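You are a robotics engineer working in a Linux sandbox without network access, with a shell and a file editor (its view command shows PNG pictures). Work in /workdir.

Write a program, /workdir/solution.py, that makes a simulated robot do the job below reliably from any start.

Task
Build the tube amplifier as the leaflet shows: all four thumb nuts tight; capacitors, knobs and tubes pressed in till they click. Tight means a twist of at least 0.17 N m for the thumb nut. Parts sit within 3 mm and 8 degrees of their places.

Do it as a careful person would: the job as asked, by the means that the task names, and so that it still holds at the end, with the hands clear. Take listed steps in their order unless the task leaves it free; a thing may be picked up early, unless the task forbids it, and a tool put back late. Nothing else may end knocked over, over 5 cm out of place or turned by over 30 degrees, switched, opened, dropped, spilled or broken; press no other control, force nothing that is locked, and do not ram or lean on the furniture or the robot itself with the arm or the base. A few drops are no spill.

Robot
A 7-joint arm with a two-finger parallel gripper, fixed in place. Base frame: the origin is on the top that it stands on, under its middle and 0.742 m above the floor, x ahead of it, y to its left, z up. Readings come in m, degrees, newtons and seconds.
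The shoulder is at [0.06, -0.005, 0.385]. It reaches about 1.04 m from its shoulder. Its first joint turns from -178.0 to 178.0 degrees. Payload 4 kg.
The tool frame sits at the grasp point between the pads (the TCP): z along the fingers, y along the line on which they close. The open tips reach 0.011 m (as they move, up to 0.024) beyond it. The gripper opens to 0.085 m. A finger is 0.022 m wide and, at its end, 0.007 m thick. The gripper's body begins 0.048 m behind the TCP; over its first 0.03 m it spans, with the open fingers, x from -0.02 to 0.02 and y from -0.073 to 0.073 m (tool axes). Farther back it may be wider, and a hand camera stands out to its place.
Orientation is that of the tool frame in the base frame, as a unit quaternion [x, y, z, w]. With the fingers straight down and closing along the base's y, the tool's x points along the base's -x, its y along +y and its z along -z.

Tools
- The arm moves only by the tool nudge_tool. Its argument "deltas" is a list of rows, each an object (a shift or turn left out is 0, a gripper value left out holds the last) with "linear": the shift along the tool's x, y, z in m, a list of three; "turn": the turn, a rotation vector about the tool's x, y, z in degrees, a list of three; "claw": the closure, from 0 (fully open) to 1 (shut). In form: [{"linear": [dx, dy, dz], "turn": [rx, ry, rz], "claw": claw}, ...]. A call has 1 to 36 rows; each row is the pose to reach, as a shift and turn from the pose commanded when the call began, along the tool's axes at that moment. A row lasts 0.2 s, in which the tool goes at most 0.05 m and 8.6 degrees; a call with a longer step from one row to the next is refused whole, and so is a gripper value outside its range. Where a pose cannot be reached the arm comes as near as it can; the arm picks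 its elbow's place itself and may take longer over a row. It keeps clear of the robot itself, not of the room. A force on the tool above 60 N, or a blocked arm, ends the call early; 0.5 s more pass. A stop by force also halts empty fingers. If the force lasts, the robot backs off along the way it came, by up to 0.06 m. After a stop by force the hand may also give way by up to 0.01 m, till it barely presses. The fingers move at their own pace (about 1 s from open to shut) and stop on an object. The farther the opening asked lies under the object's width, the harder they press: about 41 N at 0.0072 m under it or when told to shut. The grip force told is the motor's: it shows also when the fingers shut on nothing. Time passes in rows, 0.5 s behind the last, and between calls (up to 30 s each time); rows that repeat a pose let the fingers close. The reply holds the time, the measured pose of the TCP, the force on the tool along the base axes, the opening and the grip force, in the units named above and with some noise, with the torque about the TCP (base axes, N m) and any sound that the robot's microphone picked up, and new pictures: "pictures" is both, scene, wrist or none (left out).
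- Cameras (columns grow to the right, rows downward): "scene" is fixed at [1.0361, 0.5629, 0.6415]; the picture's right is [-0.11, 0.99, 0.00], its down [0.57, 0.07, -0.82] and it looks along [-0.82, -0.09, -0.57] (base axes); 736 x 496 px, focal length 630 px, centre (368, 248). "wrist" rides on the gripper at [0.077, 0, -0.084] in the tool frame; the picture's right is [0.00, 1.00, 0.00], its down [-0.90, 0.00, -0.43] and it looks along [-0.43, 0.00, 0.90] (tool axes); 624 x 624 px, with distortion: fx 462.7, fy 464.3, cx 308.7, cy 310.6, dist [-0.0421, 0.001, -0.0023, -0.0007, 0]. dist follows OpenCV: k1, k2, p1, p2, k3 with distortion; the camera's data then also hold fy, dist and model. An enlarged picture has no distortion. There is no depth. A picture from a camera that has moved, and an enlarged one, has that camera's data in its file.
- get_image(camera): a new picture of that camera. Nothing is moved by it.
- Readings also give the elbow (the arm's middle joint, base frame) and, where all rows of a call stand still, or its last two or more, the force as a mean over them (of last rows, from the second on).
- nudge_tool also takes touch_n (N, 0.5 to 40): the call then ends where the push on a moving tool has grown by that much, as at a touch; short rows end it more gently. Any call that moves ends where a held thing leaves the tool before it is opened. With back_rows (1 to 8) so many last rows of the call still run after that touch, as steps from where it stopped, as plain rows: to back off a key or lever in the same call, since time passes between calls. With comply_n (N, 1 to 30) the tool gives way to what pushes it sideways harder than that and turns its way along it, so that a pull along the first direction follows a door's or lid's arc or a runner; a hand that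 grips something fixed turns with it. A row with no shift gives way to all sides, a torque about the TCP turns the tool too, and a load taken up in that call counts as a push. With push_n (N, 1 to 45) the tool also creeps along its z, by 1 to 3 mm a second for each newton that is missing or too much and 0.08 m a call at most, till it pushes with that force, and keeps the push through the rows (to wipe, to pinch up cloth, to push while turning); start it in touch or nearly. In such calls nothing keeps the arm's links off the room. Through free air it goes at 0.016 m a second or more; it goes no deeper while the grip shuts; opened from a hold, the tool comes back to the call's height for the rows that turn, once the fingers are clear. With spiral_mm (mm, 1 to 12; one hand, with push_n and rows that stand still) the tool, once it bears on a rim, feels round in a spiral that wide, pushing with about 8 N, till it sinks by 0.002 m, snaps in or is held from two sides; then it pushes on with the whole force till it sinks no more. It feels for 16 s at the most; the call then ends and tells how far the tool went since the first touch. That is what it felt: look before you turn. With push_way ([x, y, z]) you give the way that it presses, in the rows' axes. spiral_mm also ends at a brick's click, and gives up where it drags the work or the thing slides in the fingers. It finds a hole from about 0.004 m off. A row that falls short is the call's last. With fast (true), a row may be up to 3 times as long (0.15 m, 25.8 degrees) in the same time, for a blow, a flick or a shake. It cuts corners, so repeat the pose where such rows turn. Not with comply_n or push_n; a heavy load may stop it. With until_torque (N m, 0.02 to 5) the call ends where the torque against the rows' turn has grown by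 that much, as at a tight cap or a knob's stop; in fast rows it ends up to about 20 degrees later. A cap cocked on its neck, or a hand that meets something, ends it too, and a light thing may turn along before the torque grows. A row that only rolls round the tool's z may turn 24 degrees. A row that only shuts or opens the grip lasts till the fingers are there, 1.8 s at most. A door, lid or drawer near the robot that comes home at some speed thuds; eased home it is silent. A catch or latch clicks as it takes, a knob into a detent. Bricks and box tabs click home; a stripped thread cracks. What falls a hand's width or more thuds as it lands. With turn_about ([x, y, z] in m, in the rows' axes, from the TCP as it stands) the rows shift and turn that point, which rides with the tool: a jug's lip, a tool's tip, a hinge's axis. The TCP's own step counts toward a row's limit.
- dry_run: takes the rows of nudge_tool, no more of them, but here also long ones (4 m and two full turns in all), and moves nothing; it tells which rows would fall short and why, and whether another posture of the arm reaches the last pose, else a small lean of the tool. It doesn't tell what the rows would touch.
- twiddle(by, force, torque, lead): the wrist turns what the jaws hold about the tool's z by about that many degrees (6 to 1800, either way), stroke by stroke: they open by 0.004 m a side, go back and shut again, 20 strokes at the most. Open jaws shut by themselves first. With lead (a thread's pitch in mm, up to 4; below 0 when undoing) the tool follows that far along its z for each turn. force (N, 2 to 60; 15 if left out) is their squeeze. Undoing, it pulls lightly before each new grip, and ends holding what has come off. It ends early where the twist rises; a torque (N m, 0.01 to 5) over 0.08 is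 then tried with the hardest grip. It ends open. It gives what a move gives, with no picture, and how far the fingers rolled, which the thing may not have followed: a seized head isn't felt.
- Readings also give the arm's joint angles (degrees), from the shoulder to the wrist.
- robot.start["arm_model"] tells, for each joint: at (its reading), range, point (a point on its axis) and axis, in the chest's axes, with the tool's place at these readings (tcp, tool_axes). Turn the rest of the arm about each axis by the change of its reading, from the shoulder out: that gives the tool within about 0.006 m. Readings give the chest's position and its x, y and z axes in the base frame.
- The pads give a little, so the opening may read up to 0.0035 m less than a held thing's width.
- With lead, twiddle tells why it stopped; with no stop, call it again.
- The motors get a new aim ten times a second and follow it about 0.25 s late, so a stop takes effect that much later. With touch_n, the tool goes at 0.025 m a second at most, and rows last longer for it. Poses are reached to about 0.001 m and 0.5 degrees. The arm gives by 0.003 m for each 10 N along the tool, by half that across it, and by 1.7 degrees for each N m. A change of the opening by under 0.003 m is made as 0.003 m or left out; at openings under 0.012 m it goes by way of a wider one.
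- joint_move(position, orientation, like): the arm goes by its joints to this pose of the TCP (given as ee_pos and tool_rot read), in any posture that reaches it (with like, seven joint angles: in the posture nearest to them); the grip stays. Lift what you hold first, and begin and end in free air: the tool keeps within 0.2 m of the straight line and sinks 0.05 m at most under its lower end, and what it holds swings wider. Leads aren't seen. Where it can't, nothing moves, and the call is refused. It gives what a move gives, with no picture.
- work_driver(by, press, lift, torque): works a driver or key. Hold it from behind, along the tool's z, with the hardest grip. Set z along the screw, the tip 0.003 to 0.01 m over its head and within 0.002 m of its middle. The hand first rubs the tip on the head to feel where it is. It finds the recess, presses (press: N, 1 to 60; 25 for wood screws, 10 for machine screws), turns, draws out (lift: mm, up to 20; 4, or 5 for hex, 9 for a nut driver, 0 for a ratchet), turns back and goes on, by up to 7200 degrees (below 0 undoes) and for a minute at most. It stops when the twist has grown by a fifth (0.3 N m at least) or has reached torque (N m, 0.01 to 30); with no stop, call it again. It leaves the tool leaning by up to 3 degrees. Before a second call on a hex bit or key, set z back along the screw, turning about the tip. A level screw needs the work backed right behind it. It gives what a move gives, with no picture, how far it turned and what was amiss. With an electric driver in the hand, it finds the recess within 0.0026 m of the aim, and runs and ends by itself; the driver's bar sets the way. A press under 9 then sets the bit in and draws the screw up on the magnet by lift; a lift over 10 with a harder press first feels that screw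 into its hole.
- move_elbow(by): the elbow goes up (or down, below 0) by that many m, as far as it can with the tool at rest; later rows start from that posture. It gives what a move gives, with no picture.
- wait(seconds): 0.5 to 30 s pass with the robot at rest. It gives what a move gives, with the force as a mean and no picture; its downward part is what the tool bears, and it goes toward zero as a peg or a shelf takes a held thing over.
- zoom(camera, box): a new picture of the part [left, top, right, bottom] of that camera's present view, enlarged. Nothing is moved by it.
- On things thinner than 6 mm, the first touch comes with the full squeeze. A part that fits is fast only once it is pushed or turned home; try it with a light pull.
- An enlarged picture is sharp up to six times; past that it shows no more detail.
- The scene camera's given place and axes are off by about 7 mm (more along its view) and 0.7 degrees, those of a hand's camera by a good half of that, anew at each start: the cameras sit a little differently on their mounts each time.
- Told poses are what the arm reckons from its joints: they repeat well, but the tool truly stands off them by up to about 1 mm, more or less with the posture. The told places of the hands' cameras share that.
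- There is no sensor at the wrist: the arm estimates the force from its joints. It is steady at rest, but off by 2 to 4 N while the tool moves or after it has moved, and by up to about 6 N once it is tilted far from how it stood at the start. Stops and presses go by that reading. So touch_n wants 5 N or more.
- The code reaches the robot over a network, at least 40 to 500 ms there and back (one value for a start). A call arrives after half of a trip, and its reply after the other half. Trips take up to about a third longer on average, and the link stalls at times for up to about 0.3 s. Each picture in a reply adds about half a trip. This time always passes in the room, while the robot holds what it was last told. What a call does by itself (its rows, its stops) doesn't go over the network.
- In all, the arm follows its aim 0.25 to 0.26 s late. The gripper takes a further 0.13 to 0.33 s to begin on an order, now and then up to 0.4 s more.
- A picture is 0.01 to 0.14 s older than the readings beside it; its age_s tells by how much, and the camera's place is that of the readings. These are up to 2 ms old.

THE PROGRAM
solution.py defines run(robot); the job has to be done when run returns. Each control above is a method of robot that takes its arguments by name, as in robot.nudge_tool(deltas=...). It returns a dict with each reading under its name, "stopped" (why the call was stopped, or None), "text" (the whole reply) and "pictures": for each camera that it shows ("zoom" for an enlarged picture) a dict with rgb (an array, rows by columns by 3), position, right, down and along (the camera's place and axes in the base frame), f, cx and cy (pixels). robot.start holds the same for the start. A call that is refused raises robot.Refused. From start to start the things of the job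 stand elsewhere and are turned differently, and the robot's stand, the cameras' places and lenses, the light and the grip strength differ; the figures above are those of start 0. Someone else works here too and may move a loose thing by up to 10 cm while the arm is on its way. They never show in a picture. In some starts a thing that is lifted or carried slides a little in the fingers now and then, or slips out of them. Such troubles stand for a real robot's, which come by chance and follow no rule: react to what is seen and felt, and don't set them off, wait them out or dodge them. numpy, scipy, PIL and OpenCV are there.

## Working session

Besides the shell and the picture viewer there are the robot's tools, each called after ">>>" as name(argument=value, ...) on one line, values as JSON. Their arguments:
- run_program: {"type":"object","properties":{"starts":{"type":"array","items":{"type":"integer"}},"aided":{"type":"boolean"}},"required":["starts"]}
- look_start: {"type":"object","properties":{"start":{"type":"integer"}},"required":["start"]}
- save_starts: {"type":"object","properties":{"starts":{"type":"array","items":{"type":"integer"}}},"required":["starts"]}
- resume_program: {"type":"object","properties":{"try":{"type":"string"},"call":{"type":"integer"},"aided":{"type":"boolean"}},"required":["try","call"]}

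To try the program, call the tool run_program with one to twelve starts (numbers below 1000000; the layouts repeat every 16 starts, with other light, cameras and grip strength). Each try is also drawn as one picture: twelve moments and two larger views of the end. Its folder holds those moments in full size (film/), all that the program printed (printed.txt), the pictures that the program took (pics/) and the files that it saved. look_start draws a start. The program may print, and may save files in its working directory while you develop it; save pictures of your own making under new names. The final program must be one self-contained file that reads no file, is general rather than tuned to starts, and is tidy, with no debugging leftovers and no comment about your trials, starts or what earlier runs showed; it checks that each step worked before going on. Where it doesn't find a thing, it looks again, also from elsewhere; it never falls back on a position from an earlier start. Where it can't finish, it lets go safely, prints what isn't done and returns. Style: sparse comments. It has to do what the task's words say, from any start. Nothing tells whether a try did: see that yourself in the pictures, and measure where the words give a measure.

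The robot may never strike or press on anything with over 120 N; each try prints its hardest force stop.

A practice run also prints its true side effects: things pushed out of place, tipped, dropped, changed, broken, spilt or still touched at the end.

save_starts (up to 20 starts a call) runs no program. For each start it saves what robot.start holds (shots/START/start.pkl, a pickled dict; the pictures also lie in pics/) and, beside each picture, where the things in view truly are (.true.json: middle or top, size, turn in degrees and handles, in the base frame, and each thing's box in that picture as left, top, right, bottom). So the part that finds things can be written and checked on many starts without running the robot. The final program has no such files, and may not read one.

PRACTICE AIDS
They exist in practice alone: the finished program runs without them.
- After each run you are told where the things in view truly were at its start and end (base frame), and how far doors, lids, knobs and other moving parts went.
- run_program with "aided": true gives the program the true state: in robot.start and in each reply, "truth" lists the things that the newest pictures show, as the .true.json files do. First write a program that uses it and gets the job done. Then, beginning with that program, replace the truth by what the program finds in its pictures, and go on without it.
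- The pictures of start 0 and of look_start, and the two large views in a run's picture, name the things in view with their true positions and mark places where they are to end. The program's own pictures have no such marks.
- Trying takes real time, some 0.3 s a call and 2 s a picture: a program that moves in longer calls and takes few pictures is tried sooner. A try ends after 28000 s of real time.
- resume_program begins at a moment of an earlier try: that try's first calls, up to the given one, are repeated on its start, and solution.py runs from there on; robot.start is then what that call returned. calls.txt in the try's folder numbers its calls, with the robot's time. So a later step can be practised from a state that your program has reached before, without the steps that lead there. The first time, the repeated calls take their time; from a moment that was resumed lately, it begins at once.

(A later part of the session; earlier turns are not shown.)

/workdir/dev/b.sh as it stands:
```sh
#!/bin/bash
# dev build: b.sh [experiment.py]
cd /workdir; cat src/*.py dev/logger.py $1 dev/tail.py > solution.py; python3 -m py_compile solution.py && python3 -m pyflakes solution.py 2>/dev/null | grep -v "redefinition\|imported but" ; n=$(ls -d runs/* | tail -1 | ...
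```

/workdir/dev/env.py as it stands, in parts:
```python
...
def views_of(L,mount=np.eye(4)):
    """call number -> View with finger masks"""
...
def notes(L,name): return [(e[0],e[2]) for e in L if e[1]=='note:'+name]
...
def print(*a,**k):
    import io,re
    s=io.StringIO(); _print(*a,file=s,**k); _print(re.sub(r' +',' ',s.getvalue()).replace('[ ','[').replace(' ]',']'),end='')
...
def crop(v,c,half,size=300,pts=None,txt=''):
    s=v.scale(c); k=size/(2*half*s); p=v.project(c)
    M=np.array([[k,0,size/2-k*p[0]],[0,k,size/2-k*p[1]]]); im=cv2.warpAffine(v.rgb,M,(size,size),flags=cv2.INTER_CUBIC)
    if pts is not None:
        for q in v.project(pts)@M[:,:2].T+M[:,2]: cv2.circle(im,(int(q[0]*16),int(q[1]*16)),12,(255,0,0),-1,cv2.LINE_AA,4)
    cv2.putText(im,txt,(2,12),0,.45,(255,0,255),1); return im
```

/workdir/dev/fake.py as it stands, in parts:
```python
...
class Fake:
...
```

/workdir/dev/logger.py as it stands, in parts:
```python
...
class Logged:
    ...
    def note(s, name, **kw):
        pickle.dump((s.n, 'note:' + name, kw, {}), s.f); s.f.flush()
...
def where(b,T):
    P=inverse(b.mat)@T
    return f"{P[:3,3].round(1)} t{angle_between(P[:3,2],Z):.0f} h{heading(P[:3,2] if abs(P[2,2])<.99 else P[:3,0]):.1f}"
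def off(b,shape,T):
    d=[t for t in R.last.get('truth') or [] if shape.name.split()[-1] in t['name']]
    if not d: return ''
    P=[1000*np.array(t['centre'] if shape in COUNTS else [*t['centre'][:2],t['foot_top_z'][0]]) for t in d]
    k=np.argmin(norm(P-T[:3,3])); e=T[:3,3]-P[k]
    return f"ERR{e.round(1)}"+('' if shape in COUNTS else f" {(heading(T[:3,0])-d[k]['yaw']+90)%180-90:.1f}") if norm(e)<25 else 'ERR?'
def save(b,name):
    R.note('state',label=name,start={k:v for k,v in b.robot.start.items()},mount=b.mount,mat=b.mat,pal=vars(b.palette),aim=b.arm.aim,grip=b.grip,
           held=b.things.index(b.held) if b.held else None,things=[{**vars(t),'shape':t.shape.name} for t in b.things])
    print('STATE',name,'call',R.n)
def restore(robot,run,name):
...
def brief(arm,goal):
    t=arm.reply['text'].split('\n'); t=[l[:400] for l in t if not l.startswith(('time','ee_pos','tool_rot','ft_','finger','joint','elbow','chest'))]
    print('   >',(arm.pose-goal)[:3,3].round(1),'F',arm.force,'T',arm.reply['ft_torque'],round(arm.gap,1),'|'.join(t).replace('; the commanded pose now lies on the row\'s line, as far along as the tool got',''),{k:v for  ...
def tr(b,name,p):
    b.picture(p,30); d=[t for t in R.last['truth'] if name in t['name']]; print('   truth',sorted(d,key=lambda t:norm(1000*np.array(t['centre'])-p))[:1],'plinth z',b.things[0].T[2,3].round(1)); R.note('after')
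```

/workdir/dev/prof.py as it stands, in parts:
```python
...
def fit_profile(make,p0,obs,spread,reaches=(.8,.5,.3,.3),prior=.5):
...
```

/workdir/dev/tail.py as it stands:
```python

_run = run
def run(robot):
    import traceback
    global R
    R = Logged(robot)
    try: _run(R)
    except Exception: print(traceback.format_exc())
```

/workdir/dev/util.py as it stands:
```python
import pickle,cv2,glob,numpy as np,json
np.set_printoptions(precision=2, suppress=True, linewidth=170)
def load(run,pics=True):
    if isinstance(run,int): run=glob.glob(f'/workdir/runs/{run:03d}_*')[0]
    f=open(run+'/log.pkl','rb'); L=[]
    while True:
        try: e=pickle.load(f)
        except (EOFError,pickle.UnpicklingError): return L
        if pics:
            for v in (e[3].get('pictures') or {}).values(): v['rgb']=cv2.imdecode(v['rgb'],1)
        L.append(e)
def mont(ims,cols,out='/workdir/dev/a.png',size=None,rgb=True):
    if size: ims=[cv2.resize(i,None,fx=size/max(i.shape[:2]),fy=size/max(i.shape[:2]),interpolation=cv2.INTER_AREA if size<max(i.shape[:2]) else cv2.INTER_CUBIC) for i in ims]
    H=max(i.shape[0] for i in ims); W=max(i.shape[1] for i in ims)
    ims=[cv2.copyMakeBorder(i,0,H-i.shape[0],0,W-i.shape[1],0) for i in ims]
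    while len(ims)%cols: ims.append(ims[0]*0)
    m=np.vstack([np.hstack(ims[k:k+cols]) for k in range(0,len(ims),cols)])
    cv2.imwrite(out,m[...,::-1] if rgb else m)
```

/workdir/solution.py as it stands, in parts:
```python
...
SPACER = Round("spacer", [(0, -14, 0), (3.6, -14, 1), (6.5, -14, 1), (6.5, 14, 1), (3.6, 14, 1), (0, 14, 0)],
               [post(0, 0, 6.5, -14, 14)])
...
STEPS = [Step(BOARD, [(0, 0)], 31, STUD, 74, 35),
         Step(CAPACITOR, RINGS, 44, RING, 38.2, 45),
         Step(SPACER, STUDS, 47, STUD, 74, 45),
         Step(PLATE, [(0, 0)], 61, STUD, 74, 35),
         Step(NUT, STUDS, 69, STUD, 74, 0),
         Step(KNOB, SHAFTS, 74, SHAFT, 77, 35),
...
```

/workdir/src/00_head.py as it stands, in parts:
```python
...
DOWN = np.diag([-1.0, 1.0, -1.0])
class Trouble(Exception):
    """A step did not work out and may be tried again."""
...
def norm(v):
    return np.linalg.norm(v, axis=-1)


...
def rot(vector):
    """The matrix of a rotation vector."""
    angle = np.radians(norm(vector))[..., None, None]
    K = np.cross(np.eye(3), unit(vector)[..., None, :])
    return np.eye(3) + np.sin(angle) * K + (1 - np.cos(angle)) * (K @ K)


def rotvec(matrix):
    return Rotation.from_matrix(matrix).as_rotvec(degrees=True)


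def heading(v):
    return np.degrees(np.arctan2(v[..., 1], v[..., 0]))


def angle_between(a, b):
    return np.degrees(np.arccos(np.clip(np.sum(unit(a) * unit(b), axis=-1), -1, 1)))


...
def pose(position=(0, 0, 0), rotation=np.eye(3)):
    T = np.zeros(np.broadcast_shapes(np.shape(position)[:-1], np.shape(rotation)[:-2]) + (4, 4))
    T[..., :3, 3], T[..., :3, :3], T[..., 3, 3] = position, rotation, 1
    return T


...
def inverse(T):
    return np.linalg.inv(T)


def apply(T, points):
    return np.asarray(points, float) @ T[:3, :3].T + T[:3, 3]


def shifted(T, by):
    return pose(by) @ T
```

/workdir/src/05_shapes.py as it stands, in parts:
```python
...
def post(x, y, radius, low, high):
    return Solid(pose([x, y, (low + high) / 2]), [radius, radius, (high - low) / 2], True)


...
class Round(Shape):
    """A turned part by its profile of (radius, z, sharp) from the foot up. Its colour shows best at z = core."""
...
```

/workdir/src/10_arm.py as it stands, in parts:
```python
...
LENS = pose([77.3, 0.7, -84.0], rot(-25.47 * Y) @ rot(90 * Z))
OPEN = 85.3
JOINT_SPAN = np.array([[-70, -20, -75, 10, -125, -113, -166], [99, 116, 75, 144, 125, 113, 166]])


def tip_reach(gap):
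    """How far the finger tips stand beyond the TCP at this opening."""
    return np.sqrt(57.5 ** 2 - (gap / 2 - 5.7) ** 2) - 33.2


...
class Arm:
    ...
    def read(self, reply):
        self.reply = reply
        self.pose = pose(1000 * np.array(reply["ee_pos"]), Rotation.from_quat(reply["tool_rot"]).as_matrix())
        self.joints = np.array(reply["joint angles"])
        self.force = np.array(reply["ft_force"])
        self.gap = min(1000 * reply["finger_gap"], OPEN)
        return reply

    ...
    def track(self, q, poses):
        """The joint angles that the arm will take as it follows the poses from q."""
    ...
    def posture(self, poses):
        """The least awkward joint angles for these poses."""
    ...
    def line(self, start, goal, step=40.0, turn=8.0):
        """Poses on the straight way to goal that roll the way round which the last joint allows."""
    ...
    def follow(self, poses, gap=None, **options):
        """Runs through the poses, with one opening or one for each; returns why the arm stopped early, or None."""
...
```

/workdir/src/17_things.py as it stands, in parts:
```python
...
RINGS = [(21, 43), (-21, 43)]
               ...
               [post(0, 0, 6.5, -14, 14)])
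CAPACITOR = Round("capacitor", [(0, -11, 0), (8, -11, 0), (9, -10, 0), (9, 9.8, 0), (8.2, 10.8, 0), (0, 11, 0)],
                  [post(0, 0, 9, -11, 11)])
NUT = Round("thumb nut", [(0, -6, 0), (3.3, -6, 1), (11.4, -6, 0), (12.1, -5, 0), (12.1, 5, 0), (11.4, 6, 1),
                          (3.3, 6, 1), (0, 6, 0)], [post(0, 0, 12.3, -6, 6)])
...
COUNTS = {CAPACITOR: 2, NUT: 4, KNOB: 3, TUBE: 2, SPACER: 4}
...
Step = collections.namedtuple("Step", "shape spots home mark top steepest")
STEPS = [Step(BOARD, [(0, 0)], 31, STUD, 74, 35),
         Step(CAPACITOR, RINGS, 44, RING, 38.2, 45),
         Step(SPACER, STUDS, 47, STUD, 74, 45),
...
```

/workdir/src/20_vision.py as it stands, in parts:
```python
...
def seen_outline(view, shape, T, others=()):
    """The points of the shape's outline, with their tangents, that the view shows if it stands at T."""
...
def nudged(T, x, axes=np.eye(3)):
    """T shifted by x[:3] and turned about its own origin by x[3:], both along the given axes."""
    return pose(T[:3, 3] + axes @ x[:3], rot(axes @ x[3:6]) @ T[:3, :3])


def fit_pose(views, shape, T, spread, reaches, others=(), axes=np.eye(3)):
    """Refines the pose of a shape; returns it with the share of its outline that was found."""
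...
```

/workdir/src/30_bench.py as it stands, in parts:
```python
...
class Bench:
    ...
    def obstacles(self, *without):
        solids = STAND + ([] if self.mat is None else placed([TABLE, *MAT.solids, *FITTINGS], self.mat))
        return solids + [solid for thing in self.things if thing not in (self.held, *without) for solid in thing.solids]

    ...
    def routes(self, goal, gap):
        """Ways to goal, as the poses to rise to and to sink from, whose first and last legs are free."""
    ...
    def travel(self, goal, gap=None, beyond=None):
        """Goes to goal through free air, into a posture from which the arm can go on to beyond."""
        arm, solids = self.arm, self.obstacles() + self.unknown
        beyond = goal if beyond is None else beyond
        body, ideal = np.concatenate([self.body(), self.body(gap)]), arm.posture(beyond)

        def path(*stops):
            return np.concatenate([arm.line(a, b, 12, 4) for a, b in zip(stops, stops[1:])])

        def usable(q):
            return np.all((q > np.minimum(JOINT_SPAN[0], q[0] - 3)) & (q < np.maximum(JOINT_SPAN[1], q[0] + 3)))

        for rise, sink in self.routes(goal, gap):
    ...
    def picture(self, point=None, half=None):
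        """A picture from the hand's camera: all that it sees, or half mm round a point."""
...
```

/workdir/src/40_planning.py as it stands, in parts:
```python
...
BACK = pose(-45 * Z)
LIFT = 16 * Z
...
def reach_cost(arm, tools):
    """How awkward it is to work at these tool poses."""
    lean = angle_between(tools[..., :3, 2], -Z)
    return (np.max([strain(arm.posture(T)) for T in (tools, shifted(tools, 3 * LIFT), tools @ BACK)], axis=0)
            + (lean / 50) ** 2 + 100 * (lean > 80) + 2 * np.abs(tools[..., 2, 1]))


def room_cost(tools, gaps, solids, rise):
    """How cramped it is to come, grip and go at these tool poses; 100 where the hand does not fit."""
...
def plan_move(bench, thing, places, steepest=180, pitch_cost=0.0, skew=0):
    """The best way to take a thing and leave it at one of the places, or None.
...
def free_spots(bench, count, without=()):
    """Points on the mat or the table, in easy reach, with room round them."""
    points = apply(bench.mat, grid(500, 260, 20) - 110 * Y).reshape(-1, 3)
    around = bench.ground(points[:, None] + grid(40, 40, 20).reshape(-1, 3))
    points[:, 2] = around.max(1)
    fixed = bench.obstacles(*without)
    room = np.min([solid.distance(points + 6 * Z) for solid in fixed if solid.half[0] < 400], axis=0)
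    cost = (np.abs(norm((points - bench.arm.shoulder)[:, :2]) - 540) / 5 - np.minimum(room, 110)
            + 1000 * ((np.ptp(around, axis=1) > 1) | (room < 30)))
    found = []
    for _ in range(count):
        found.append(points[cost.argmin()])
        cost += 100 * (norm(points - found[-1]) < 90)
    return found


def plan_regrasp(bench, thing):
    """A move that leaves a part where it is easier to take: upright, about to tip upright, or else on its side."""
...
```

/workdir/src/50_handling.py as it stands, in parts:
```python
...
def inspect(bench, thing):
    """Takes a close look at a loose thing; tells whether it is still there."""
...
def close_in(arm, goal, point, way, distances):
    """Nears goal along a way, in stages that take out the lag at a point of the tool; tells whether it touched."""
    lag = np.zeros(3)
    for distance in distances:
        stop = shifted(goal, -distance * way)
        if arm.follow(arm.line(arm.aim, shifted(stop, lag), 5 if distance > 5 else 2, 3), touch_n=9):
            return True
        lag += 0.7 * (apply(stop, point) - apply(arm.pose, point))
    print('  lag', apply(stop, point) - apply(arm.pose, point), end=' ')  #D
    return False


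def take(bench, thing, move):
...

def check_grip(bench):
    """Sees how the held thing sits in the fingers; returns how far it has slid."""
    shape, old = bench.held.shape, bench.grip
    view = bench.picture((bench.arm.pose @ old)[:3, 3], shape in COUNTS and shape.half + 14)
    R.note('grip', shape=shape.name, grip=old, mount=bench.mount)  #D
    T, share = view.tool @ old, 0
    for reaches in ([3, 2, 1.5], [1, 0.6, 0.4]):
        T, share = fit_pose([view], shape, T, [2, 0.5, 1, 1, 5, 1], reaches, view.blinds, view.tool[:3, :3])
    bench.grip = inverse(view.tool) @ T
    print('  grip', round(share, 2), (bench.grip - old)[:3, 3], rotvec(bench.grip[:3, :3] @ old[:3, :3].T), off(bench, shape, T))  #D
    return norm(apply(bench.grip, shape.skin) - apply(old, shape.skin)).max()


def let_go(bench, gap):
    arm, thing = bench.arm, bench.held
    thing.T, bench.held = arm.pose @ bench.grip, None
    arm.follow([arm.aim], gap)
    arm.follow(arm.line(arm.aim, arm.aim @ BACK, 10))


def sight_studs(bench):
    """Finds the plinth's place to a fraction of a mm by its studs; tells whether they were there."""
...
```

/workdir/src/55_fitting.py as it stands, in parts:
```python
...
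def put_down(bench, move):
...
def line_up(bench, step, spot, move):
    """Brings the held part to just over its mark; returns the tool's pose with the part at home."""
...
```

View /workdir/dev/a.png

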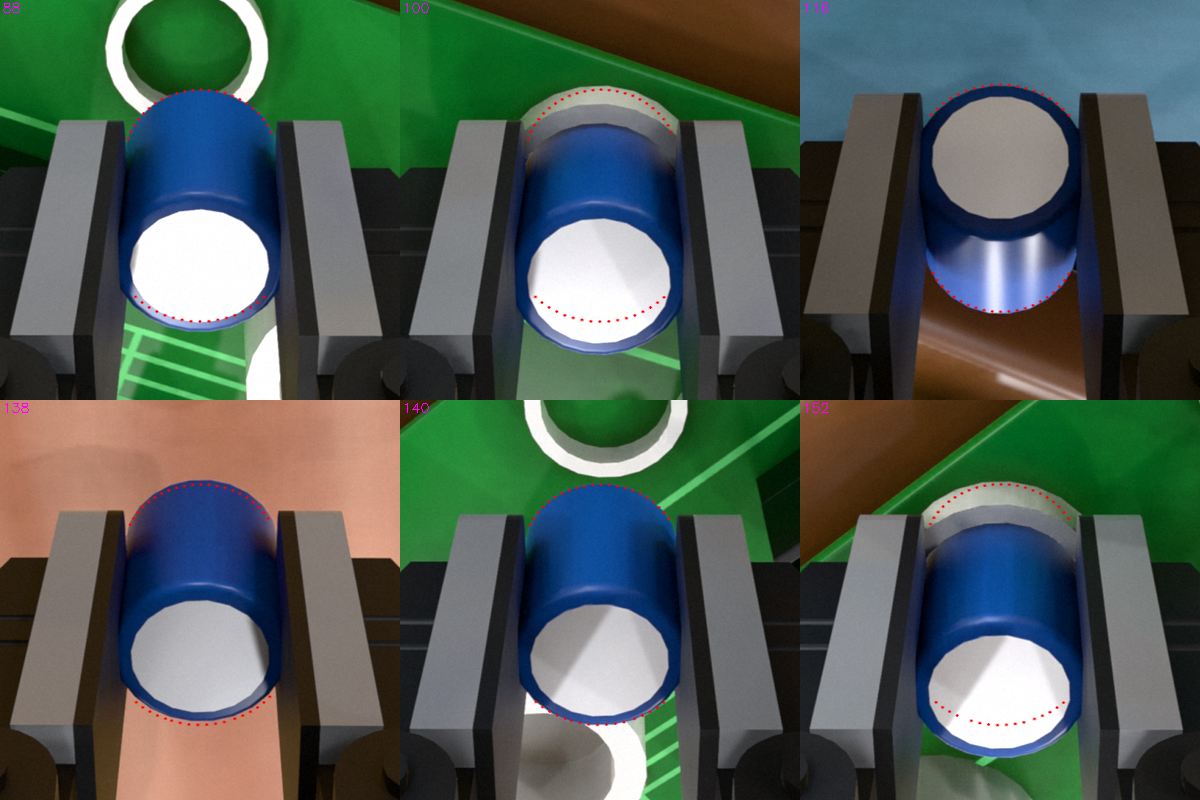

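```bash
cd /workdir; cat > dev/t.py <<'E'
from env import *
L=load('/workdir/runs/016_start8'); st=notes(L,'state')[-1][1]
V=views_of(L,st['mount']); ims=[]
for n,k in notes(L,'grip')[-2:]:
    v=V[n]; print(n,v.tool[:3,3],k['grip'][:3,3],(v.tool@k['grip'])[:3,3])
for e in L[-16:]:
    if e[1]=='nudge_tool': print(e[0],[np.round(1000*np.array(d['linear'])).tolist() for d in e[2]['deltas']][-3:],e[3]['ee_pos'],e[3]['ft_force'],e[3]['time'])
print(SPACER.half, STEPS[2][2:])
E
python3 dev/t.py; grep -n "entry" solution.py
```

```text
168 [170.63 223.47 56.33] [1.31 0. 18.8] [169.82 221.62 37.59]
170 [363.65 339.22 130.15] [1.42 0.06 18.7] [362.38 337.65 111.51]
160 [[33.0, 69.0, 60.0], [33.0, 69.0, 60.0], [43.0, 72.0, 93.0]] [0.172, 0.2288, 0.0664] [0.5, -0.1, -0.8] 272.3
162 [[0.0, 0.0, 9.0], [0.0, 0.0, 14.0], [0.0, 0.0, 19.0]] [0.1708, 0.2258, 0.0479] [0.6, -0.8, -0.9] 273.9
163 [[-1.0, 1.0, -3.0]] [0.1718, 0.2255, 0.0513] [0.6, -0.6, -2.0] 274.7
164 [[-0.0, -0.0, 5.0], [-0.0, -0.0, 7.0], [-0.0, -0.0, 8.0]] [0.171, 0.2243, 0.0433] [-0.4, -1.0, -2.6] 276.3
165 [[-0.0, 0.0, 1.0], [-0.0, 0.0, 3.0]] [0.1709, 0.2235, 0.0406] [1.0, 0.1, -2.3] 277.3
166 [[0.0, 0.0, 0.0]] [0.1708, 0.2234, 0.0405] [1.1, 0.1, -2.4] 278.7
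167 [[-1.0, 0.0, -8.0], [-2.0, 0.0, -12.0], [-3.0, 0.0, -16.0]] [0.1707, 0.2236, 0.0562] [1.2, -0.7, -1.1] 280.1
169 [[107.0, 89.0, -85.0], [135.0, 112.0, -95.0], [164.0, 134.0, -105.0]] [0.3636, 0.339, 0.13] [-1.3, -0.3, 0.4] 282.8
172 [[3.0, -0.0, 12.0], [4.0, -0.0, 16.0], [4.0, -0.0, 20.0]] [0.3635, 0.3391, 0.1145] [-0.3, -0.3, -0.7] 285.1
14.0 (47, <env.Round object at 0x7fcc33305d90>, 74, 45)
1410:    entry = step.top - step.home + foot
1413:    bench.travel(shifted(goal, (entry + 35) * Z), beyond=goal)
1418:    if close_in(arm, shifted(goal, entry * Z), apply(bench.grip, -foot * Z), -Z, (14, 8, 4.5, 2)):
1420:    return goal, entry
1504:        th,m=fetch(b,step,spot); goal,entry=line_up(b,step,spot,m)
1507:        if not t: sink(arm,entry-3,1.5); brief(arm,goal)
```

```bash
cd /workdir; cat > dev/calls.py <<'E'
import sys; sys.path.insert(0,'/workdir/dev')
from util import *
L=load(glob.glob('/workdir/runs/'+sys.argv[1])[0],False); a,b=int(sys.argv[2]),int(sys.argv[3])
for e in L:
    if a<=e[0]<=b and 'ee_pos' in e[3]:
        k=dict(e[2]); d=k.pop('deltas',None); r=e[3]
        if e[1]=='joint_move': k={}
        print(e[0],e[1][:3],d and (len(d),np.round(1000*np.array(d[-1]['linear']),1).tolist(),np.round(d[-1]['turn']).astype(int).tolist()),k or '',np.round(1000*np.array(r['ee_pos']),1).tolist(),'F',r['ft_force'],'g',round(1000*r['finger_gap'],1),(r['stopped'] or '')[:int(sys.argv[4]) if len(sys.argv)>4 else 18],r.get('heard',''))
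E
python3 dev/calls.py 016_start8 93 111; python3 dev/calls.py 016_start8 146 155
```

```text
93 nud (2, [0.2, -0.5, 2.2], [0, 0, 0]) {'touch_n': 9} [473.9, 337.3, 81.8] F [-0.1, 1.7, -0.7] g 17.9  
94 nud (12, [-0.7, 0.0, 7.0], [0, 0, 0]) {'touch_n': 9} [474.0, 337.2, 76.0] F [-1.0, -0.7, 4.1] g 17.9  
95 nud (2, [-0.2, 0.0, 2.2], [0, 0, 0]) {'touch_n': 9} [474.1, 337.3, 75.9] F [-2.1, -1.5, 8.0] g 17.9  
96 nud (8, [0.0, 0.0, 0.0], [0, 0, 0]) {'push_n': 15} [474.4, 337.4, 75.0] F [-2.7, -3.3, 15.1] g 17.9  
97 nud (8, [0.0, 0.0, 0.0], [0, 0, 0]) {'push_n': 25} [474.1, 339.0, 71.7] F [-6.2, -3.9, 24.2] g 17.9  
98 nud (8, [0.0, 0.0, -0.0], [0, 0, 0]) {'push_n': 35} [473.6, 338.9, 70.8] F [-8.6, -7.4, 35.4] g 17.9  snap
99 nud (2, [0.0, 0.0, 0.0], [0, 0, 0])  [473.6, 338.9, 70.8] F [-8.6, -7.3, 35.4] g 17.9  
101 nud (1, [0.0, 0.0, 0.0], [0, 0, 0])  [473.8, 338.7, 71.4] F [0.8, 1.5, 0.5] g 26.5  pop
102 nud (5, [0.0, 0.0, -45.0], [0, 0, 0])  [474.5, 334.5, 96.8] F [1.4, 0.6, -1.2] g 26.5  
104 nud (10, [-0.7, -132.2, -28.8], [8, 8, 59])  [353.3, 282.5, 125.6] F [2.1, 1.1, -0.6] g 85.3  
106 nud (8, [27.7, -166.3, 47.7], [-11, -10, -55])  [235.1, 412.2, 126.4] F [1.0, 0.6, 0.5] g 85.3  
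108 nud (9, [-4.6, 49.2, 70.2], [-7, -31, -35])  [284.0, 426.0, 57.2] F [0.1, -1.1, -0.8] g 28.1  
110 nud (4, [0.3, -0.1, 18.8], [0, 0, 0]) {'touch_n': 9} [290.5, 419.4, 40.1] F [-0.5, 0.3, -0.8] g 28.1  
111 nud (2, [-6.6, 0.8, -1.4], [0, 0, 0]) {'touch_n': 9} [294.9, 417.1, 45.3] F [1.1, -0.7, -1.5] g 28.1  
146 nud (12, [0.1, -0.0, 7.0], [0, 0, 0]) {'touch_n': 9} [431.2, 339.2, 75.6] F [-1.0, -0.8, 5.0] g 17.7  
147 nud (2, [0.0, -0.0, 2.2], [0, 0, 0]) {'touch_n': 9} [431.3, 339.2, 75.6] F [-1.6, -1.0, 8.7] g 17.7  
148 nud (8, [0.0, -0.0, 0.0], [0, 0, 0]) {'push_n': 15} [431.5, 339.3, 75.4] F [-3.1, -2.2, 14.6] g 17.7  
149 nud (8, [0.0, 0.0, 0.0], [0, 0, 0]) {'push_n': 25} [432.2, 340.1, 70.8] F [-3.1, -4.0, 22.8] g 17.7  snap
150 nud (8, [0.0, 0.0, 0.0], [0, 0, 0]) {'push_n': 35} [432.3, 340.2, 70.7] F [-5.2, -7.5, 34.9] g 17.7  
151 nud (2, [0.0, 0.0, 0.0], [0, 0, 0])  [432.3, 340.2, 70.7] F [-5.2, -7.6, 34.8] g 17.7  
153 nud (1, [0.0, 0.0, 0.0], [0, 0, 0])  [432.2, 340.2, 70.6] F [1.2, 0.8, -2.2] g 26.5  
154 nud (5, [0.0, 0.0, -45.0], [0, 0, 0])  [431.0, 338.4, 95.4] F [1.9, -0.8, -0.6] g 26.5  
```

```bash
cd /workdir
cat > dev/t.py <<'E'
from prof import *
obs=[]
for run in ('016_start8','016_start14'):
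    L=load('/workdir/runs/'+run); st=notes(L,'state')[-1][1]; V=views_of(L,st['mount'])
    for n,k in notes(L,'grip'):
        if k['shape']=='capacitor' and n not in (100,152,88): v=V[n]; obs.append((v,v.tool@k['grip'],v.tool[:3,:3]))
    if run[-1]=='8':
        for n in (78,80,105,107): print(V[n].n if n in V else None)
class Fine(Round):
    def outline(s,eye,step=.6): return super().outline(eye,step)
make=lambda p: Fine('s',[(0,-11,0),(p[0],-11,0),(9,p[1],0),(9,p[2],0),(p[3],p[4],0),(p[5],11,1),(0,11,0)],[post(0,0,3,-12,0)])
p,Ts=fit_profile(make,[8,-10,9.8,8.2,10.8,7.62],obs,[1,.5,1,1,5,1],prior=.1)
for o,T in zip(obs,Ts): print((inverse(o[0].tool)@T)[:3,3],angle_between(o[0].tool[:3,2],-T[:3,2]).round(1),end=' | ')
E
python3 dev/t.py
cat > dev/t2.py <<'E'
from fake import *
L=load('/workdir/runs/016_start14'); st=notes(L,'state')[-1][1]
class Rr: pass
R=Rr(); f=Fake(14); f.wait=None
b=restore(f,'016_start14','survey'); arm=b.arm
last=[e[3] for e in L if 'ee_pos' in e[3]][-1]; arm.read(last); arm.aim=arm.pose
b.things[1].T=b.things[0].T@pose(31*Z)
th=b.things[3]; th.T=b.mat@pose([-321.5,110.9,8.7],rot(-146*Z)@rot(90*Y))
m=plan_regrasp(b,th); print(m[:4],where(b,m.take),where(b,m.leave),arm.posture(m.take),arm.posture(m.take@BACK),arm.joints)
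for rise,sink in b.routes(m.take@BACK,m.gap):
    print(rise[:3,3],sink[:3,3],arm.posture(sink).round(), arm.track(arm.posture(m.take),arm.line(m.take,sink,10))[-1].round())
E
python3 dev/t2.py
```

```text
None
None
105
107
[7.91 -9.97 9.6 8.25 10.69 7.57] 0.047
[7.94 -9.96 9.58 8.19 10.72 7.57] 0.04
[7.96 -9.96 9.59 8.09 10.78 7.58] 0.036
[7.98 -9.96 9.59 8.05 10.8 7.58] 0.033
[-0.08 0.05 22.23] 2.5 | [-5.15 0.02 25.16] 62.4 | [-5.39 0.03 24.25] 55.5 | [-0.17 0.06 21.58] 1.8 | [-0.03 0.07 21.45] 2.0 | [-1.27 0.17 21.95] 90.5 | [-1.1 0.12 21.07] 84.4 | Traceback (most recent call last):
  File "/workdir/dev/t2.py", line 5, in <module>
    b=restore(f,'016_start14','survey'); arm=b.arm
  File "<string>", line 46, in restore
NameError: name 'R' is not defined
```

```bash
cd /workdir; cat >> dev/fake.py <<'E'
class R: last={}; note=staticmethod(lambda *a,**k:0)
def bench_of(run,name):
    import pickle as pk
    f=Fake(0); f.start=[e for e in load(glob.glob('/workdir/runs/'+run)[0],False) if e[1]=='note:state' and e[2]['label']==name][0][2]['start']; f.r=dict(f.start); f.a=Arm(f)
    b=restore(f,run,name); L=load(glob.glob('/workdir/runs/'+run)[0],False)
    last=[e[3] for e in L if 'ee_pos' in e[3] and e[0]<=R.n][-1]; b.arm.read(last); f.a.read(last); b.arm.aim=b.arm.pose
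    return b
E
sed -i '/^class Rr/d; s/^R=Rr(); //' dev/t2.py; python3 dev/t2.py
```

```text
(np.float64(8.431331094455647), 45, np.float64(18.0), np.float64(28.0)) [-334.9 101.9 26.5] t135 h34.0 [-302.7 114.4 27.2] t135 h-165.8 [93. 78.76 -46.54 118.5 -67.85 -90.75 10.51] [93. 79.83 -56.2 121.09 -71.93 -100.13 10.48] [73.8 49.4 -2.3 84.7 -10.4 57.7 63.4]
[129.5 482.9 142.1] [-26.97 426.83 120.] [93. 70. -58. 123. -80. -97. 13.] [95. 70. -55. 122. -79. -94. 12.]
[129.5 482.9 170.] [-26.97 426.83 170.] [93. 60. -59. 124. -87. -92. 17.] [93. 63. -59. 122. -85. -94. 17.]
[129.5 482.9 230.] [-26.97 426.83 230.] [93. 48. -58. 123. 85. 85. -155.] [90. 55. -65. 121. -92. -94. 24.]
[129.5 482.9 320.] [-26.97 426.83 320.] [93. 30. -54. 118. 72. 78. -138.] [85. 44. -73. 116. -101. -95. 37.]
[129.5 482.9 420.] [-26.97 426.83 420.] [93. 16. -48. 108. 59. 77. -118.] [78. 34. -81. 107. -108. -99. 52.]
```

```bash
cd /workdir; python3 - <<'E'
def sub(p,a,b,n=1):
    s=open(p).read(); assert a in s,(p,a); open(p,'w').write(s.replace(a,b) if n==0 else s.replace(a,b,n))
import inspect
open('dev/ed.py','w').write('''def sub(p,a,b,n=1):
    import glob
    p=glob.glob('/workdir/src/'+p+'*')[0] if p[0].isdigit() else p
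    s=open(p).read(); assert a in s,(p,a); open(p,'w').write(s.replace(a,b) if n==0 else s.replace(a,b,n))
def put(p,text):
    """replace top-level function/class (or method, if text is indented) of the same name; append if new"""
    import glob,re
    p=glob.glob('/workdir/src/'+p+'*')[0]; s=open(p).read(); text=text.strip('\\n')
    ind,head=re.match(r'( *)((?:def|class) \\w+)',text).groups()
    m=re.search(r'^'+ind+head+r'\\b.*?(?=\\n\\n+ {0,%d}[^ \\n]|\\n*\\Z)'%len(ind),s,re.S|re.M)
    open(p,'w').write(s[:m.start()]+text+s[m.end():] if m else s.rstrip('\\n')+('\\n\\n' if ind else '\\n\\n\\n')+text+'\\n\\n\\n')
def drop(p,head,ind=''):
    import glob,re
    p=glob.glob('/workdir/src/'+p+'*')[0]; s=open(p).read()
    m=re.search(r'^'+ind+head+r'\\b.*?\\n\\n+(?= {0,%d}[^ \\n]|\\Z)'%len(ind),s,re.S|re.M); open(p,'w').write(s[:m.start()]+s[m.end():])
''')
exec(open('dev/ed.py').read())
sub('17','''CAPACITOR = Round("capacitor", [(0, -11, 0), (8, -11, 0), (9, -10, 0), (9, 9.8, 0), (8.2, 10.8, 0), (0, 11, 0)],
                  [post(0, 0, 9, -11, 11)])''','''CAPACITOR = Round("capacitor", [(0, -11, 0), (8, -11, 0), (9, -10, 0), (9, 9.6, 0), (8.1, 10.8, 0), (7.6, 11, 1),
                                (0, 11, 0)], [post(0, 0, 9, -11, 11)])''')
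sub('17','Step(CAPACITOR, RINGS, 44,','Step(CAPACITOR, RINGS, 45,')
put('20','''
def search_pose(view, shape, T, spread, starts, others, axes=np.eye(3)):
    """The best fit from T or, where that is poor, from T nudged by each of the starts."""
    fits = []
    for start in [np.zeros(6), *starts]:
        fit = nudged(T, np.asarray(start), axes)
        for reaches in ([2.5, 1.5, 1], [0.7, 0.4]):
            fit, share = fit_pose([view], shape, fit, spread, reaches, others, axes)
        fits.append((fit, share))
        if share > 0.9:
            break
    return max(fits, key=lambda one: one[1] - 0.01 * norm(apply(one[0], shape.skin) - apply(T, shape.skin)).mean())
''')
put('50','''
def check_grip(bench):
    """Sees how the held thing sits in the fingers; returns how far it has slid."""
    shape, old = bench.held.shape, bench.grip
    view = bench.picture((bench.arm.pose @ old)[:3, 3], shape in COUNTS and shape.half + 14)
    R.note('grip', shape=shape.name, grip=old, mount=bench.mount)  #D
    starts = [(x, 0, z, 0, turn, 0) for turn in (0, -9, 9) for x, z in ((0, 0), (0, 4), (0, -4), (4, 0), (-4, 0))]
    T, share = search_pose(view, shape, view.tool @ old, [2, 0.5, 1, 1, 5, 1], starts[1:], view.blinds, view.tool[:3, :3])
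    bench.grip = inverse(view.tool) @ T
    print('  grip', round(share, 2), (bench.grip - old)[:3, 3].round(1), rotvec(bench.grip[:3, :3] @ old[:3, :3].T).round(1), off(bench, shape, T))  #D
    return norm(apply(bench.grip, shape.skin) - apply(old, shape.skin)).max()
''')
sub('50',"print('  lag', apply(stop, point) - apply(arm.pose, point), end=' ')","print('  lag', (apply(stop, point) - apply(arm.pose, point)).round(1), end=' ')")
sub('30','''        beyond = goal if beyond is None else beyond
''','''        if norm((arm.aim - arm.pose)[:3, 3]) > 2.5:
            arm.aim = arm.pose
        beyond = goal if beyond is None else beyond
''')
sub('40','''    cost = (np.abs(norm((points - bench.arm.shoulder)[:, :2]) - 540) / 5 - np.minimum(room, 110)
''','''    out = (points - bench.arm.shoulder)[:, :2]
    cost = (np.abs(norm(out) - 540) / 5 + 3 * np.maximum(heading(out) - 70, 0) - np.minimum(room, 110)
''')
put('55','''
def ease(arm):
    """Takes the load off the tool."""
    arm.follow(arm.line(arm.aim, shifted(arm.aim, arm.force * GIVE), 3))
    arm.aim = arm.pose
''')
put('55','''
def slide_on(bench, goal, near):
    """Lowers the held part till it is near home; where it catches, it feels round for the way."""
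    arm = bench.arm
    for _ in range(4):
        if not sink(arm, 6, 0.6):
            sink(arm, (arm.aim - goal)[2, 3] + 7, 1.2)
        brief(arm, goal)  #D
        if (arm.pose - goal)[2, 3] < near:
            return
        arm.follow([arm.aim] * 2, push_n=9, spiral_mm=4, push_way=(-arm.aim[2, :3]).tolist())
        brief(arm, goal)  #D
        ease(arm)
    raise Trouble(f"the {bench.held.shape.name} does not go on")
''')
put('55','''
def press_home(bench, thing):
    """Presses on a part with the shut finger tips; tells whether it clicked."""
    arm = bench.arm
    top = apply(thing.T, thing.shape.half * Z) + tip_reach(0) * Z
    tools = pose(top, rot(np.arange(0, 360, 10)[:, None] * Z) @ DOWN)
    cost = (reach_cost(arm, tools) + room_cost(shifted(tools, -6 * Z), [0], bench.obstacles(thing), LIFT)
            + angle_between(tools[:, :3, 0], arm.pose[:3, 0]) / 200)
    tool = tools[cost.argmin()]
    bench.travel(shifted(tool, 20 * Z), 0, tool)
    close_in(arm, tool, tip_reach(0) * Z, -Z, (8, 3)) or sink(arm, 16, 0.8, 7)
    brief(arm, tool)  #D
    clicked, touch = False, arm.aim
    for force in (14, 22, 30, 38, 45, 51, 54):
        arm.follow(arm.line(arm.aim, shifted(arm.aim, (arm.force - force * Z) * GIVE), 1))
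        brief(arm, tool)  #D
        clicked = "snap" in arm.reply.get("heard", "")
        if clicked:
            break
    arm.follow([*arm.line(arm.aim, touch, 3), *arm.line(touch, shifted(touch, 30 * Z), 10)])
    brief(arm, tool)  #D
    return clicked
''')
sub('10','OPEN = 85.3\n','OPEN = 85.3\nGIVE = np.array([0.2, 0.2, 0.5])  # mm per N\n')
sub('dev/logger.py',""",{k:v for k,v in arm.reply.items() if k not in R.start and k not in ('stopped','text') and 'allow' not in k} or '')""",".replace('the force on the tool changed by as much as was asked','touch'))")
sub('dev/logger.py',"'elbow','chest'))","'elbow','chest','mean f'))")
sub('dev/logger.py',"""print('   truth',sorted(d,key=lambda t:norm(1000*np.array(t['centre'])-p))[:1],'plinth z',b.things[0].T[2,3].round(1))""","""print('   truth',[((1000*np.array(t['centre'])-p).round(1),t['tilt'],t['yaw']) for t in sorted(d,key=lambda t:norm(1000*np.array(t['centre'])-p))[:1]])""")
E
cat > dev/e9.py <<'E'
def fetch(b,step,spot):
    place=b.things[0].T@pose([*spot,step.home])
    for k in range(4):
        loose=[t for t in b.things if t.shape is step.shape and not t.fitted]
        th=loose[0]; inspect(b,th)
        m=plan_move(b,th,[place],step.steepest,1/20)
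        if m: take(b,th,m); return th,m
        m=plan_regrasp(b,th); take(b,th,m); put_down(b,m)
def run(robot):
    b=restore(robot,'016_start8','survey'); arm=b.arm
    P=b.things[0]; P.fitted=True
    for step in STEPS:
      for spot in step.spots:
        if step.shape not in COUNTS: sight_studs(b)
        print('==',step.shape.name,spot)
        th,m=fetch(b,step,spot); goal,entry=line_up(b,step,spot,m)
        if step.shape is NUT: arm.read(robot.wait(seconds=.5)); save(b,'nut'); return
        if spot==step.spots[0]: arm.follow([shifted(arm.aim,[2.2,1.5,0])]*2)
        slide_on(b,goal,3)
        check_grip(b); let_go(b,m.width+8); th.fitted=True; th.T=P.T@pose([*spot,step.home])
        if step.shape is CAPACITOR: press_home(b,th)
        tr(b,step.shape.name,th.T[:3,3])
E
dev/b.sh dev/e9.py
```

```text
(no output)
```

>>> resume_program(try="016_start8", call=42, aided=true)

```text
start 8: the program ran to its end; ended at 525 s after 258 calls; force stops 0; side effects: va cover is still touched; picture: runs/017_start8/film.png
truly, at the start (base frame, m): amplifier plinth middle [0.452, 0.296, 0.045], turned 2.0 degrees; circuit board middle [0.19, 0.357, 0.031], turned 2.0 degrees; cover plate middle [0.721, 0.32, 0.027], turned 2.0 degrees; brass spacer middle [0.12, 0.219, 0.022], turned 2.0 degrees; brass spacer middle [0.169, 0.221, 0.022], turned 2.0 degrees; brass spacer middle [0.286, 0.133, 0.013], turned 38.0 degrees; brass spacer middle [0.415, 0.084, 0.013], turned -24.0 degrees; capacitor middle [0.313, 0.402, 0.017], turned -129.0 degrees; capacitor middle [0.478, 0.427, 0.019], turned 2.0 degrees; thumb nut middle [0.613, 0.166, 0.014], turned 86.0 degrees; thumb nut middle [0.681, 0.136, 0.005], turned -155.0 degrees; thumb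 nut middle [0.664, 0.069, 0.005], turned -126.0 degrees; thumb nut middle [0.792, 0.182, 0.014], turned -71.0 degrees; amplifier tube middle [0.534, 0.434, 0.022], turned -75.0 degrees; amplifier tube middle [0.786, 0.566, 0.013], turned 39.0 degrees; control knob middle [0.434, 0.17, 0.017], turned 107.0 degrees
truly, at the end (base frame, m): amplifier plinth middle [0.452, 0.296, 0.045], turned 2.0 degrees; circuit board middle [0.452, 0.297, 0.062], turned 2.0 degrees; cover plate middle [0.722, 0.32, 0.027], turned 2.0 degrees; brass spacer middle [0.539, 0.346, 0.056], turned -45.0 degrees; brass spacer middle [0.363, 0.338, 0.056], turned -12.0 degrees; brass spacer middle [0.365, 0.247, 0.056], turned 35.0 degrees; brass spacer middle [0.541, 0.254, 0.056], turned -5.0 degrees; capacitor middle [0.429, 0.339, 0.053], turned -44.0 degrees; capacitor middle [0.471, 0.341, 0.053], turned 73.0 degrees; thumb nut middle [0.613, 0.166, 0.014], turned 86.0 degrees; thumb nut middle [0.681, 0.136, 0.005], turned -155.0 degrees; thumb nut middle [0.664, 0.069, 0.005], turned -126.0 degrees; thumb nut middle [0.792, 0.182, 0.014], turned -71.0 degrees; amplifier tube middle [0.786, 0.566, 0.013], turned 39.0 degrees; control knob middle [0.435, 0.17, 0.017], turned 107.0 degrees; control knob middle [0.382, 0.128, 0.008], turned 165.0 degrees
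```

```bash
cd /workdir; cat runs/017_*/out.txt
```

```text
studs 0.96 [-0.19 -0.28 0.36] ERR[0.8 -0.2 0.1] -0.1
== circuit board (0, 0)
inspect circuit board 0.9 [-259.4 60.4 0.] t0 h-0.2
 take 0 0.5 0.95 [0.02 -0.26]  lag [-0.5 -0.1 0.4] gap 26.0 36.3 [-1.7 -0.6 0.1]
 grip 0.93 [-0.5 -0. -0.6] [0.3 -0.1 0.3] ERR[1. 0. 0.] -0.5
 grip 0.92 [-0. 0. 0.] [0. 0. 0.] ERR[1.1 -0.1 0.5] -0.4
 lag [0.3 -0.3 0.5]  > [2.3 1.3 42.7] F [2.1 0. 0.1] T [-0.09, 0.38, -0.16] 26.0 stopped in row 10: touch
 > [0.2 0.9 30.3] F [1. 0.7 1.5] T [-0.37, 0.28, -0.12] 26.0 the tool went since the first touch: [-0.0024, -0.0007, -0.0122]|stopped in row 2: it sank and bears again, or is held from two sides; the commanded pose is now the measured one
 > [0.7 0.7 30.6] F [1.2 -0.2 3.4] T [-0.23, 0.45, -0.01] 26.0 stopped in row 8: touch
 > [0.4 0.2 -0.6] F [2.4 1.3 3.8] T [-0.73, 0.72, 0.0] 26.0 the tool went since the first touch: [-0.0006, -0.0006, -0.031]|stopped in row 2: it sank and bears again, or is held from two sides; the commanded pose is now the measured one
 > [0.7 0.7 -0.6] F [-1.7 0.1 -0.9] T [-0.09, -0.19, -0.11] 26.0 stopped in row 10: touch
 grip 0.97 [-0.1 0. -0.4] [-0.1 0.4 -0.2] ERR[0.4 -0.5 -0.] -0.4
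 truth [(array([0.2, 1.2, 22.9]), 0, 2.0)]
== capacitor (21, 43)
inspect capacitor 0.57 [30.4 120. 10.5] t0 h-1.9 up 1.83 ERR[0.1 -0. -0.7]
 take 0 1.5 0.62 [0.32 0.06]  lag [-0.3 -0.8 -0.3] gap 17.9 35.9 [0.8 -0.5 -1.7]
 grip 0.76 [-3. 0. 4.1] [-0.1 3.8 0.] ERR[-1.1 -1.6 -4.6]
 grip 0.84 [3. 0.1 -5.2] [-0.1 -2.1 0.] ERR[0.5 0.3 0.3]
 mark 1.0 [0.5 0.94]
 lag [-0. -0.7 -0.2]  > [2.4 1.3 4.8] F [1.7 0.2 2.] T [-0.02, 0.23, -0.01] 17.9 stopped in row 10: touch
 > [-1.5 1.1 0.2] F [-0.7 -3. 10.9] T [-0.14, 0.31, -0.13] 17.9 the tool went since the first touch: [-0.0039, -0.0004, -0.0043]
 > [-1.4 0.9 0.6] F [0.8 0.3 0.9] T [-0.01, 0.18, -0.14] 17.9 stopped in row 9: touch
 grip 0.81 [-2.5 -0.1 1.8] [0.3 -2. -0.] ERR[1.2 -2.1 -2.2]
 lag [0.3 -0.2 0.2]  > [-0.2 0.4 0.5] F [0.2 -0.1 0.2] T [-0.04, 0.24, 0.05] 0.0 stopped in row 9: touch
 > [0.2 0.8 0.3] F [-2.1 -1.7 12.] T [-0.09, 0.34, 0.05] 0.0 
 > [0.9 1.5 0.] F [-2.6 -2.9 20.6] T [-0.19, 0.42, 0.05] 0.0 
 > [0.1 0.9 -0.8] F [-5. -3.5 26.1] T [-0.29, 0.59, -0.02] 0.0 heard: snap
 > [-0.2 0.1 30.4] F [1.2 0.5 -0.6] T [-0.08, 0.22, -0.32] 0.0 
 truth [(array([-1.4, 1.5, -0.1]), 0, 73.0)]
== capacitor (-21, 43)
inspect capacitor 0.71 [-135.1 101.5 9.4] t92 h140.2 up 1.01 ERR[0.3 -0.1 0.2]
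 take -60 6.1 0.54 [0.42 -0.48]  lag [0.1 -0.3 0.] gap 17.7 35.9 [0.2 -1.5 -1.]
 grip 0.66 [0.5 -0. 0.7] [-0.1 -0.2 -0.2] ERR[0.9 -0.7 -0.5]
 JOINTS [-4. 81. -0. 129. -0. -90. -0.]  grip 0.77 [-0.1 0.1 0.3] [0.1 0.1 0.2] ERR[1.2 -1.2 -1.3]
 lag [0.1 0.6 0.5]  put [0.3 -0.81 -0.55]
inspect capacitor 0.52 [140.3 -348.2 4.5] t25 h-99.8 up 1.66 ERR[0.6 1.8 2.3]
 take 0 1.9 0.6 [-0.54 -2.71]  lag [-1. -0.6 -0.2] gap 17.9 35.4 [1.8 0.3 -0.5]
 grip 0.72 [0.2 -0.2 3.] [-0.1 20.6 0.] ERR[0.7 -0.3 -0.5]
 grip 0.9 [0.6 0.3 -1.3] [-0. 6. 0.] ERR[1. -0. 0.9]
 mark 1.0 [-1.11 0.78]
 lag [-0.3 -0.3 -0.1]  > [0.3 0.9 1.] F [-0.9 -0.1 0.6] T [-0.1, -0.18, 0.06] 17.9 stopped in row 6: touch
 grip 0.71 [-3.3 -0.2 4.6] [0.1 0.3 -0.1] ERR[-2.8 -4.1 -2.3]
 lag [1.1 0.7 0.6]  > [-0.2 -0.2 0.5] F [0.4 0.3 1.5] T [-0.07, 0.14, -0.08] 0.0 stopped in row 8: touch
 > [0.6 0.3 0.] F [-1.3 -1.2 12.5] T [-0.12, 0.17, -0.07] 0.0 
 > [0. 0.2 -0.9] F [-4.5 -2.8 20.3] T [-0.25, 0.13, -0.1] 0.0 heard: snap
 > [-0.5 -0.6 30.] F [0.4 -0.4 -2.6] T [0.13, 0.14, -0.08] 0.0 
 truth [(array([-1.4, 0.9, -0.1]), 0, -44.0)]
== spacer (-88, 46)
inspect spacer 0.77 [-284.5 -74.7 14.] t0 h-1.9 up 1.0 ERR[-0.1 0.7 -0.3]
 take 10 1.7 0.98 [0.22 -0.14]  lag [-0.4 -0.4 0.6] gap 12.5 35.8 [2. -1.3 -1.9]
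 grip 1.0 [0. 0.1 -0.] [-0.2 0.3 0.] ERR[0.4 0.5 -0.5]
 grip 1.0 [-0.1 -0. 0.2] [-0. 0.1 0.] ERR[-0.2 -0.3 0.]
 mark 1.0 [0.18 0.31]
 lag [0.1 -0.1 0.3]  > [2.7 2.2 39.8] F [-0.6 -1.1 -0.1] T [0.04, -0.04, -0.06] 12.5 stopped in row 5: touch
 > [-1.1 -0.9 28.1] F [0.8 0.7 -0.8] T [-0.16, -0.02, -0.01] 12.5 the tool went since the first touch: [-0.0037, -0.003, -0.0119]|stopped in row 2: it sank and bears again, or is held from two sides; the commanded pose is now the measured one
 > [-1.1 -0.8 28.1] F [-0.3 -0.2 -1.] T [-0.13, -0.05, -0.02] 12.5 stopped in row 7: touch
 > [-0.7 -0.7 -0.3] F [0.8 0.1 2.4] T [0.04, 0.08, 0.02] 12.5 the tool went since the first touch: [0.0006, -0.0002, -0.0283]|stopped in row 2: it sank and bears again, or is held from two sides; the commanded pose is now the measured one
 > [-0.5 -0.7 -0.3] F [0. -0.8 0.9] T [0.1, 0.06, 0.01] 12.5 stopped in row 10: touch
 grip 0.9 [0. 0. -0.5] [-0. -1.4 0.] ERR[0.2 -0.4 -0.7]
 truth [(array([-0.3, 0.1, 0.9]), 0, -12.0)]
== spacer (88, 46)
inspect spacer 0.79 [-335. -74.7 13.8] t0 h-1.9 up 1.0 ERR[-0.6 0.1 -0.5]
 take 20 3.5 1.0 [0.57 -0.24]  lag [-0.1 -0.2 0.6] gap 12.0 36.3 [1.1 -1. -0.2]
 grip 0.97 [-0.3 0.1 0.2] [-0.1 0.2 0.] ERR[-0.2 0.1 -0.3]
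 grip 1.0 [0.2 0. -0.3] [0. -0.5 -0.] ERR[0. 0. -0.6]
 mark 0.98 [0.04 0.32]
 lag [-0.1 -0.3 0.4]  > [0.4 0.3 0.1] F [-1.2 -0.3 -2.2] T [0.01, 0.0, 0.04] 12.0 stopped in row 36: touch
 grip 0.92 [0.2 0. -0.3] [-0.1 0.1 0.] ERR[0.8 -0.8 -0.1]
 truth [(array([-0.2, 1.3, 0.9]), 0, -45.0)]
== spacer (88, -46)
inspect spacer 0.76 [-43.9 -220.7 4.7] t0 h-1.9 up 1.0 ERR[0.3 -0.1 -0.5]
 take 0 1.2 1.0 [-0.2 -0.45]  lag [-0.8 -0.1 -0.5] gap 12.7 36.2 [0.1 -1.7 -0.8]
 grip 1.0 [0.3 0.1 -0.1] [0. 0. -0.] ERR[0. -0.6 -0.4]
 grip 1.0 [0.2 0. -0.3] [-0. -0.1 -0.] ERR[0.8 -0.6 0.3]
 mark 0.96 [0.09 0.5]
 lag [-0.1 -0. -0.1]  > [0.5 0.3 0.3] F [1.7 -0.8 0.4] T [0.2, 0.27, 0.05] 12.7 stopped in row 36: touch
 grip 0.87 [-0.1 -0. 0.1] [0.1 0.1 -0.] ERR[0.6 -0.5 -0.6]
 truth [(array([-1.3, 1.2, 0.9]), 0, -5.0)]
== spacer (-88, -46)
inspect spacer 0.75 [-171.1 -166.7 4.5] t0 h-1.9 up 1.0 ERR[0.3 0.7 -0.7]
 take 10 2.3 1.0 [-0.17 -0.51]  lag [0.5 -0.1 0.1] gap 12.7 35.7 [-0.5 0.7 -2.4]
 grip 1.0 [0.1 0.1 -0.4] [-0.6 -0.1 0.1] ERR[0.6 -0.3 -0.7]
 grip 1.0 [0.2 0. -0.4] [0. -0.3 -0.] ERR[1.1 0.3 0.]
 mark 0.98 [0.32 0.3]
 lag [-0.5 0.1 -0.6]  > [0.6 -0. 28.2] F [0.5 -0.3 -1.3] T [0.02, 0.18, -0.03] 12.7 stopped in row 11: touch
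 > [-0.9 -1. -0.3] F [5.3 6.5 8.2] T [0.23, -0.09, -0.13] 12.7 the tool went since the first touch: [-0.0015, -0.001, -0.0004]
 > [-0.9 -1. -0.3] F [0.4 0. 0.4] T [0.06, 0.11, -0.12] 12.7 stopped in row 8: touch
 grip 0.86 [-0.1 -0. -0.4] [0.2 -1.2 -0.] ERR[1. -0.4 -0.5]
 truth [(array([-1.4, 0. , 0.9]), 0, 35.0)]
studs 0.98 [0.06 0.28 -0.25] ERR[0.8 0.1 -0.1] -0.1
== cover plate (0, 0)
inspect cover plate 0.7 [270.7 4.7 0.] t0 h0.2
 take -10 1.2 1.0 [-1.45 -0.49] Traceback (most recent call last):
 File "solution.py", line 1576, in run
 try: _run(R)
 ~~~~^^^
 File "solution.py", line 1563, in run
 th,m=fetch(b,step,spot); goal,entry=line_up(b,step,spot,m)
 ~~~~~^^^^^^^^^^^^^
 File "solution.py", line 1554, in fetch
 if m: take(b,th,m); return th,m
 ~~~~^^^^^^^^
 File "solution.py", line 1338, in take
 raise Trouble(f"the fingers do not get round the {shape.name}")
<run_path>.Trouble: the fingers do not get round the cover plate
```

```bash
cd /workdir; cat >> dev/env.py <<'E'
def opened(run):
    L=load(glob.glob('/workdir/runs/'+run)[0]); m=[e[2]['mount'] for e in L if e[1].startswith('note') and e[2].get('mount') is not None]
    return L,views_of(L,m[-1] if m else np.eye(4))
def over(v,shape,T,half=22,size=400,txt=''):
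    return crop(v,T[:3,3],half,size,apply(T,seen_outline(v,shape,T,v.blinds)[0]),f'{v.n} {txt}')
E
cat > dev/t.py <<'E'
from env import *
L,V=opened('017_*'); ims=[]
for n,k in notes(L,'grip'):
    if k['shape']=='capacitor':
        v=V[n]; T=v.tool@k['grip']; ims.append(over(v,CAPACITOR,T))
mont(ims[:5]+[V[max(V)].rgb],3,size=500)
E
python3 dev/t.py; python3 dev/calls.py '017_*' 294 310
```

```text
294 nud (10, [-75.5, 42.3, 2.9], [24, 7, 71])  [705.1, 258.1, 145.2] F [-0.1, 0.9, -1.7] g 84.8  
296 nud (6, [14.7, -30.8, 80.4], [-24, -1, 2])  [729.2, 321.1, 92.0] F [0.4, -1.0, 2.7] g 53.6  
298 nud (4, [-1.4, 0.4, 18.7], [0, 0, 0]) {'touch_n': 9} [729.9, 319.9, 69.7] F [-0.6, 0.8, 0.3] g 53.6  
299 nud (3, [-0.4, 0.1, 10.0], [0, 0, 0]) {'touch_n': 9} [730.8, 322.7, 65.6] F [-3.9, 1.5, 5.8] g 54.9  
300 nud (9, [-0.6, 2.2, 16.1], [0, 0, 0]) {'touch_n': 9} [731.5, 327.0, 64.0] F [0.5, -0.2, 1.9] g 54.3 stopped in row 6:  
```

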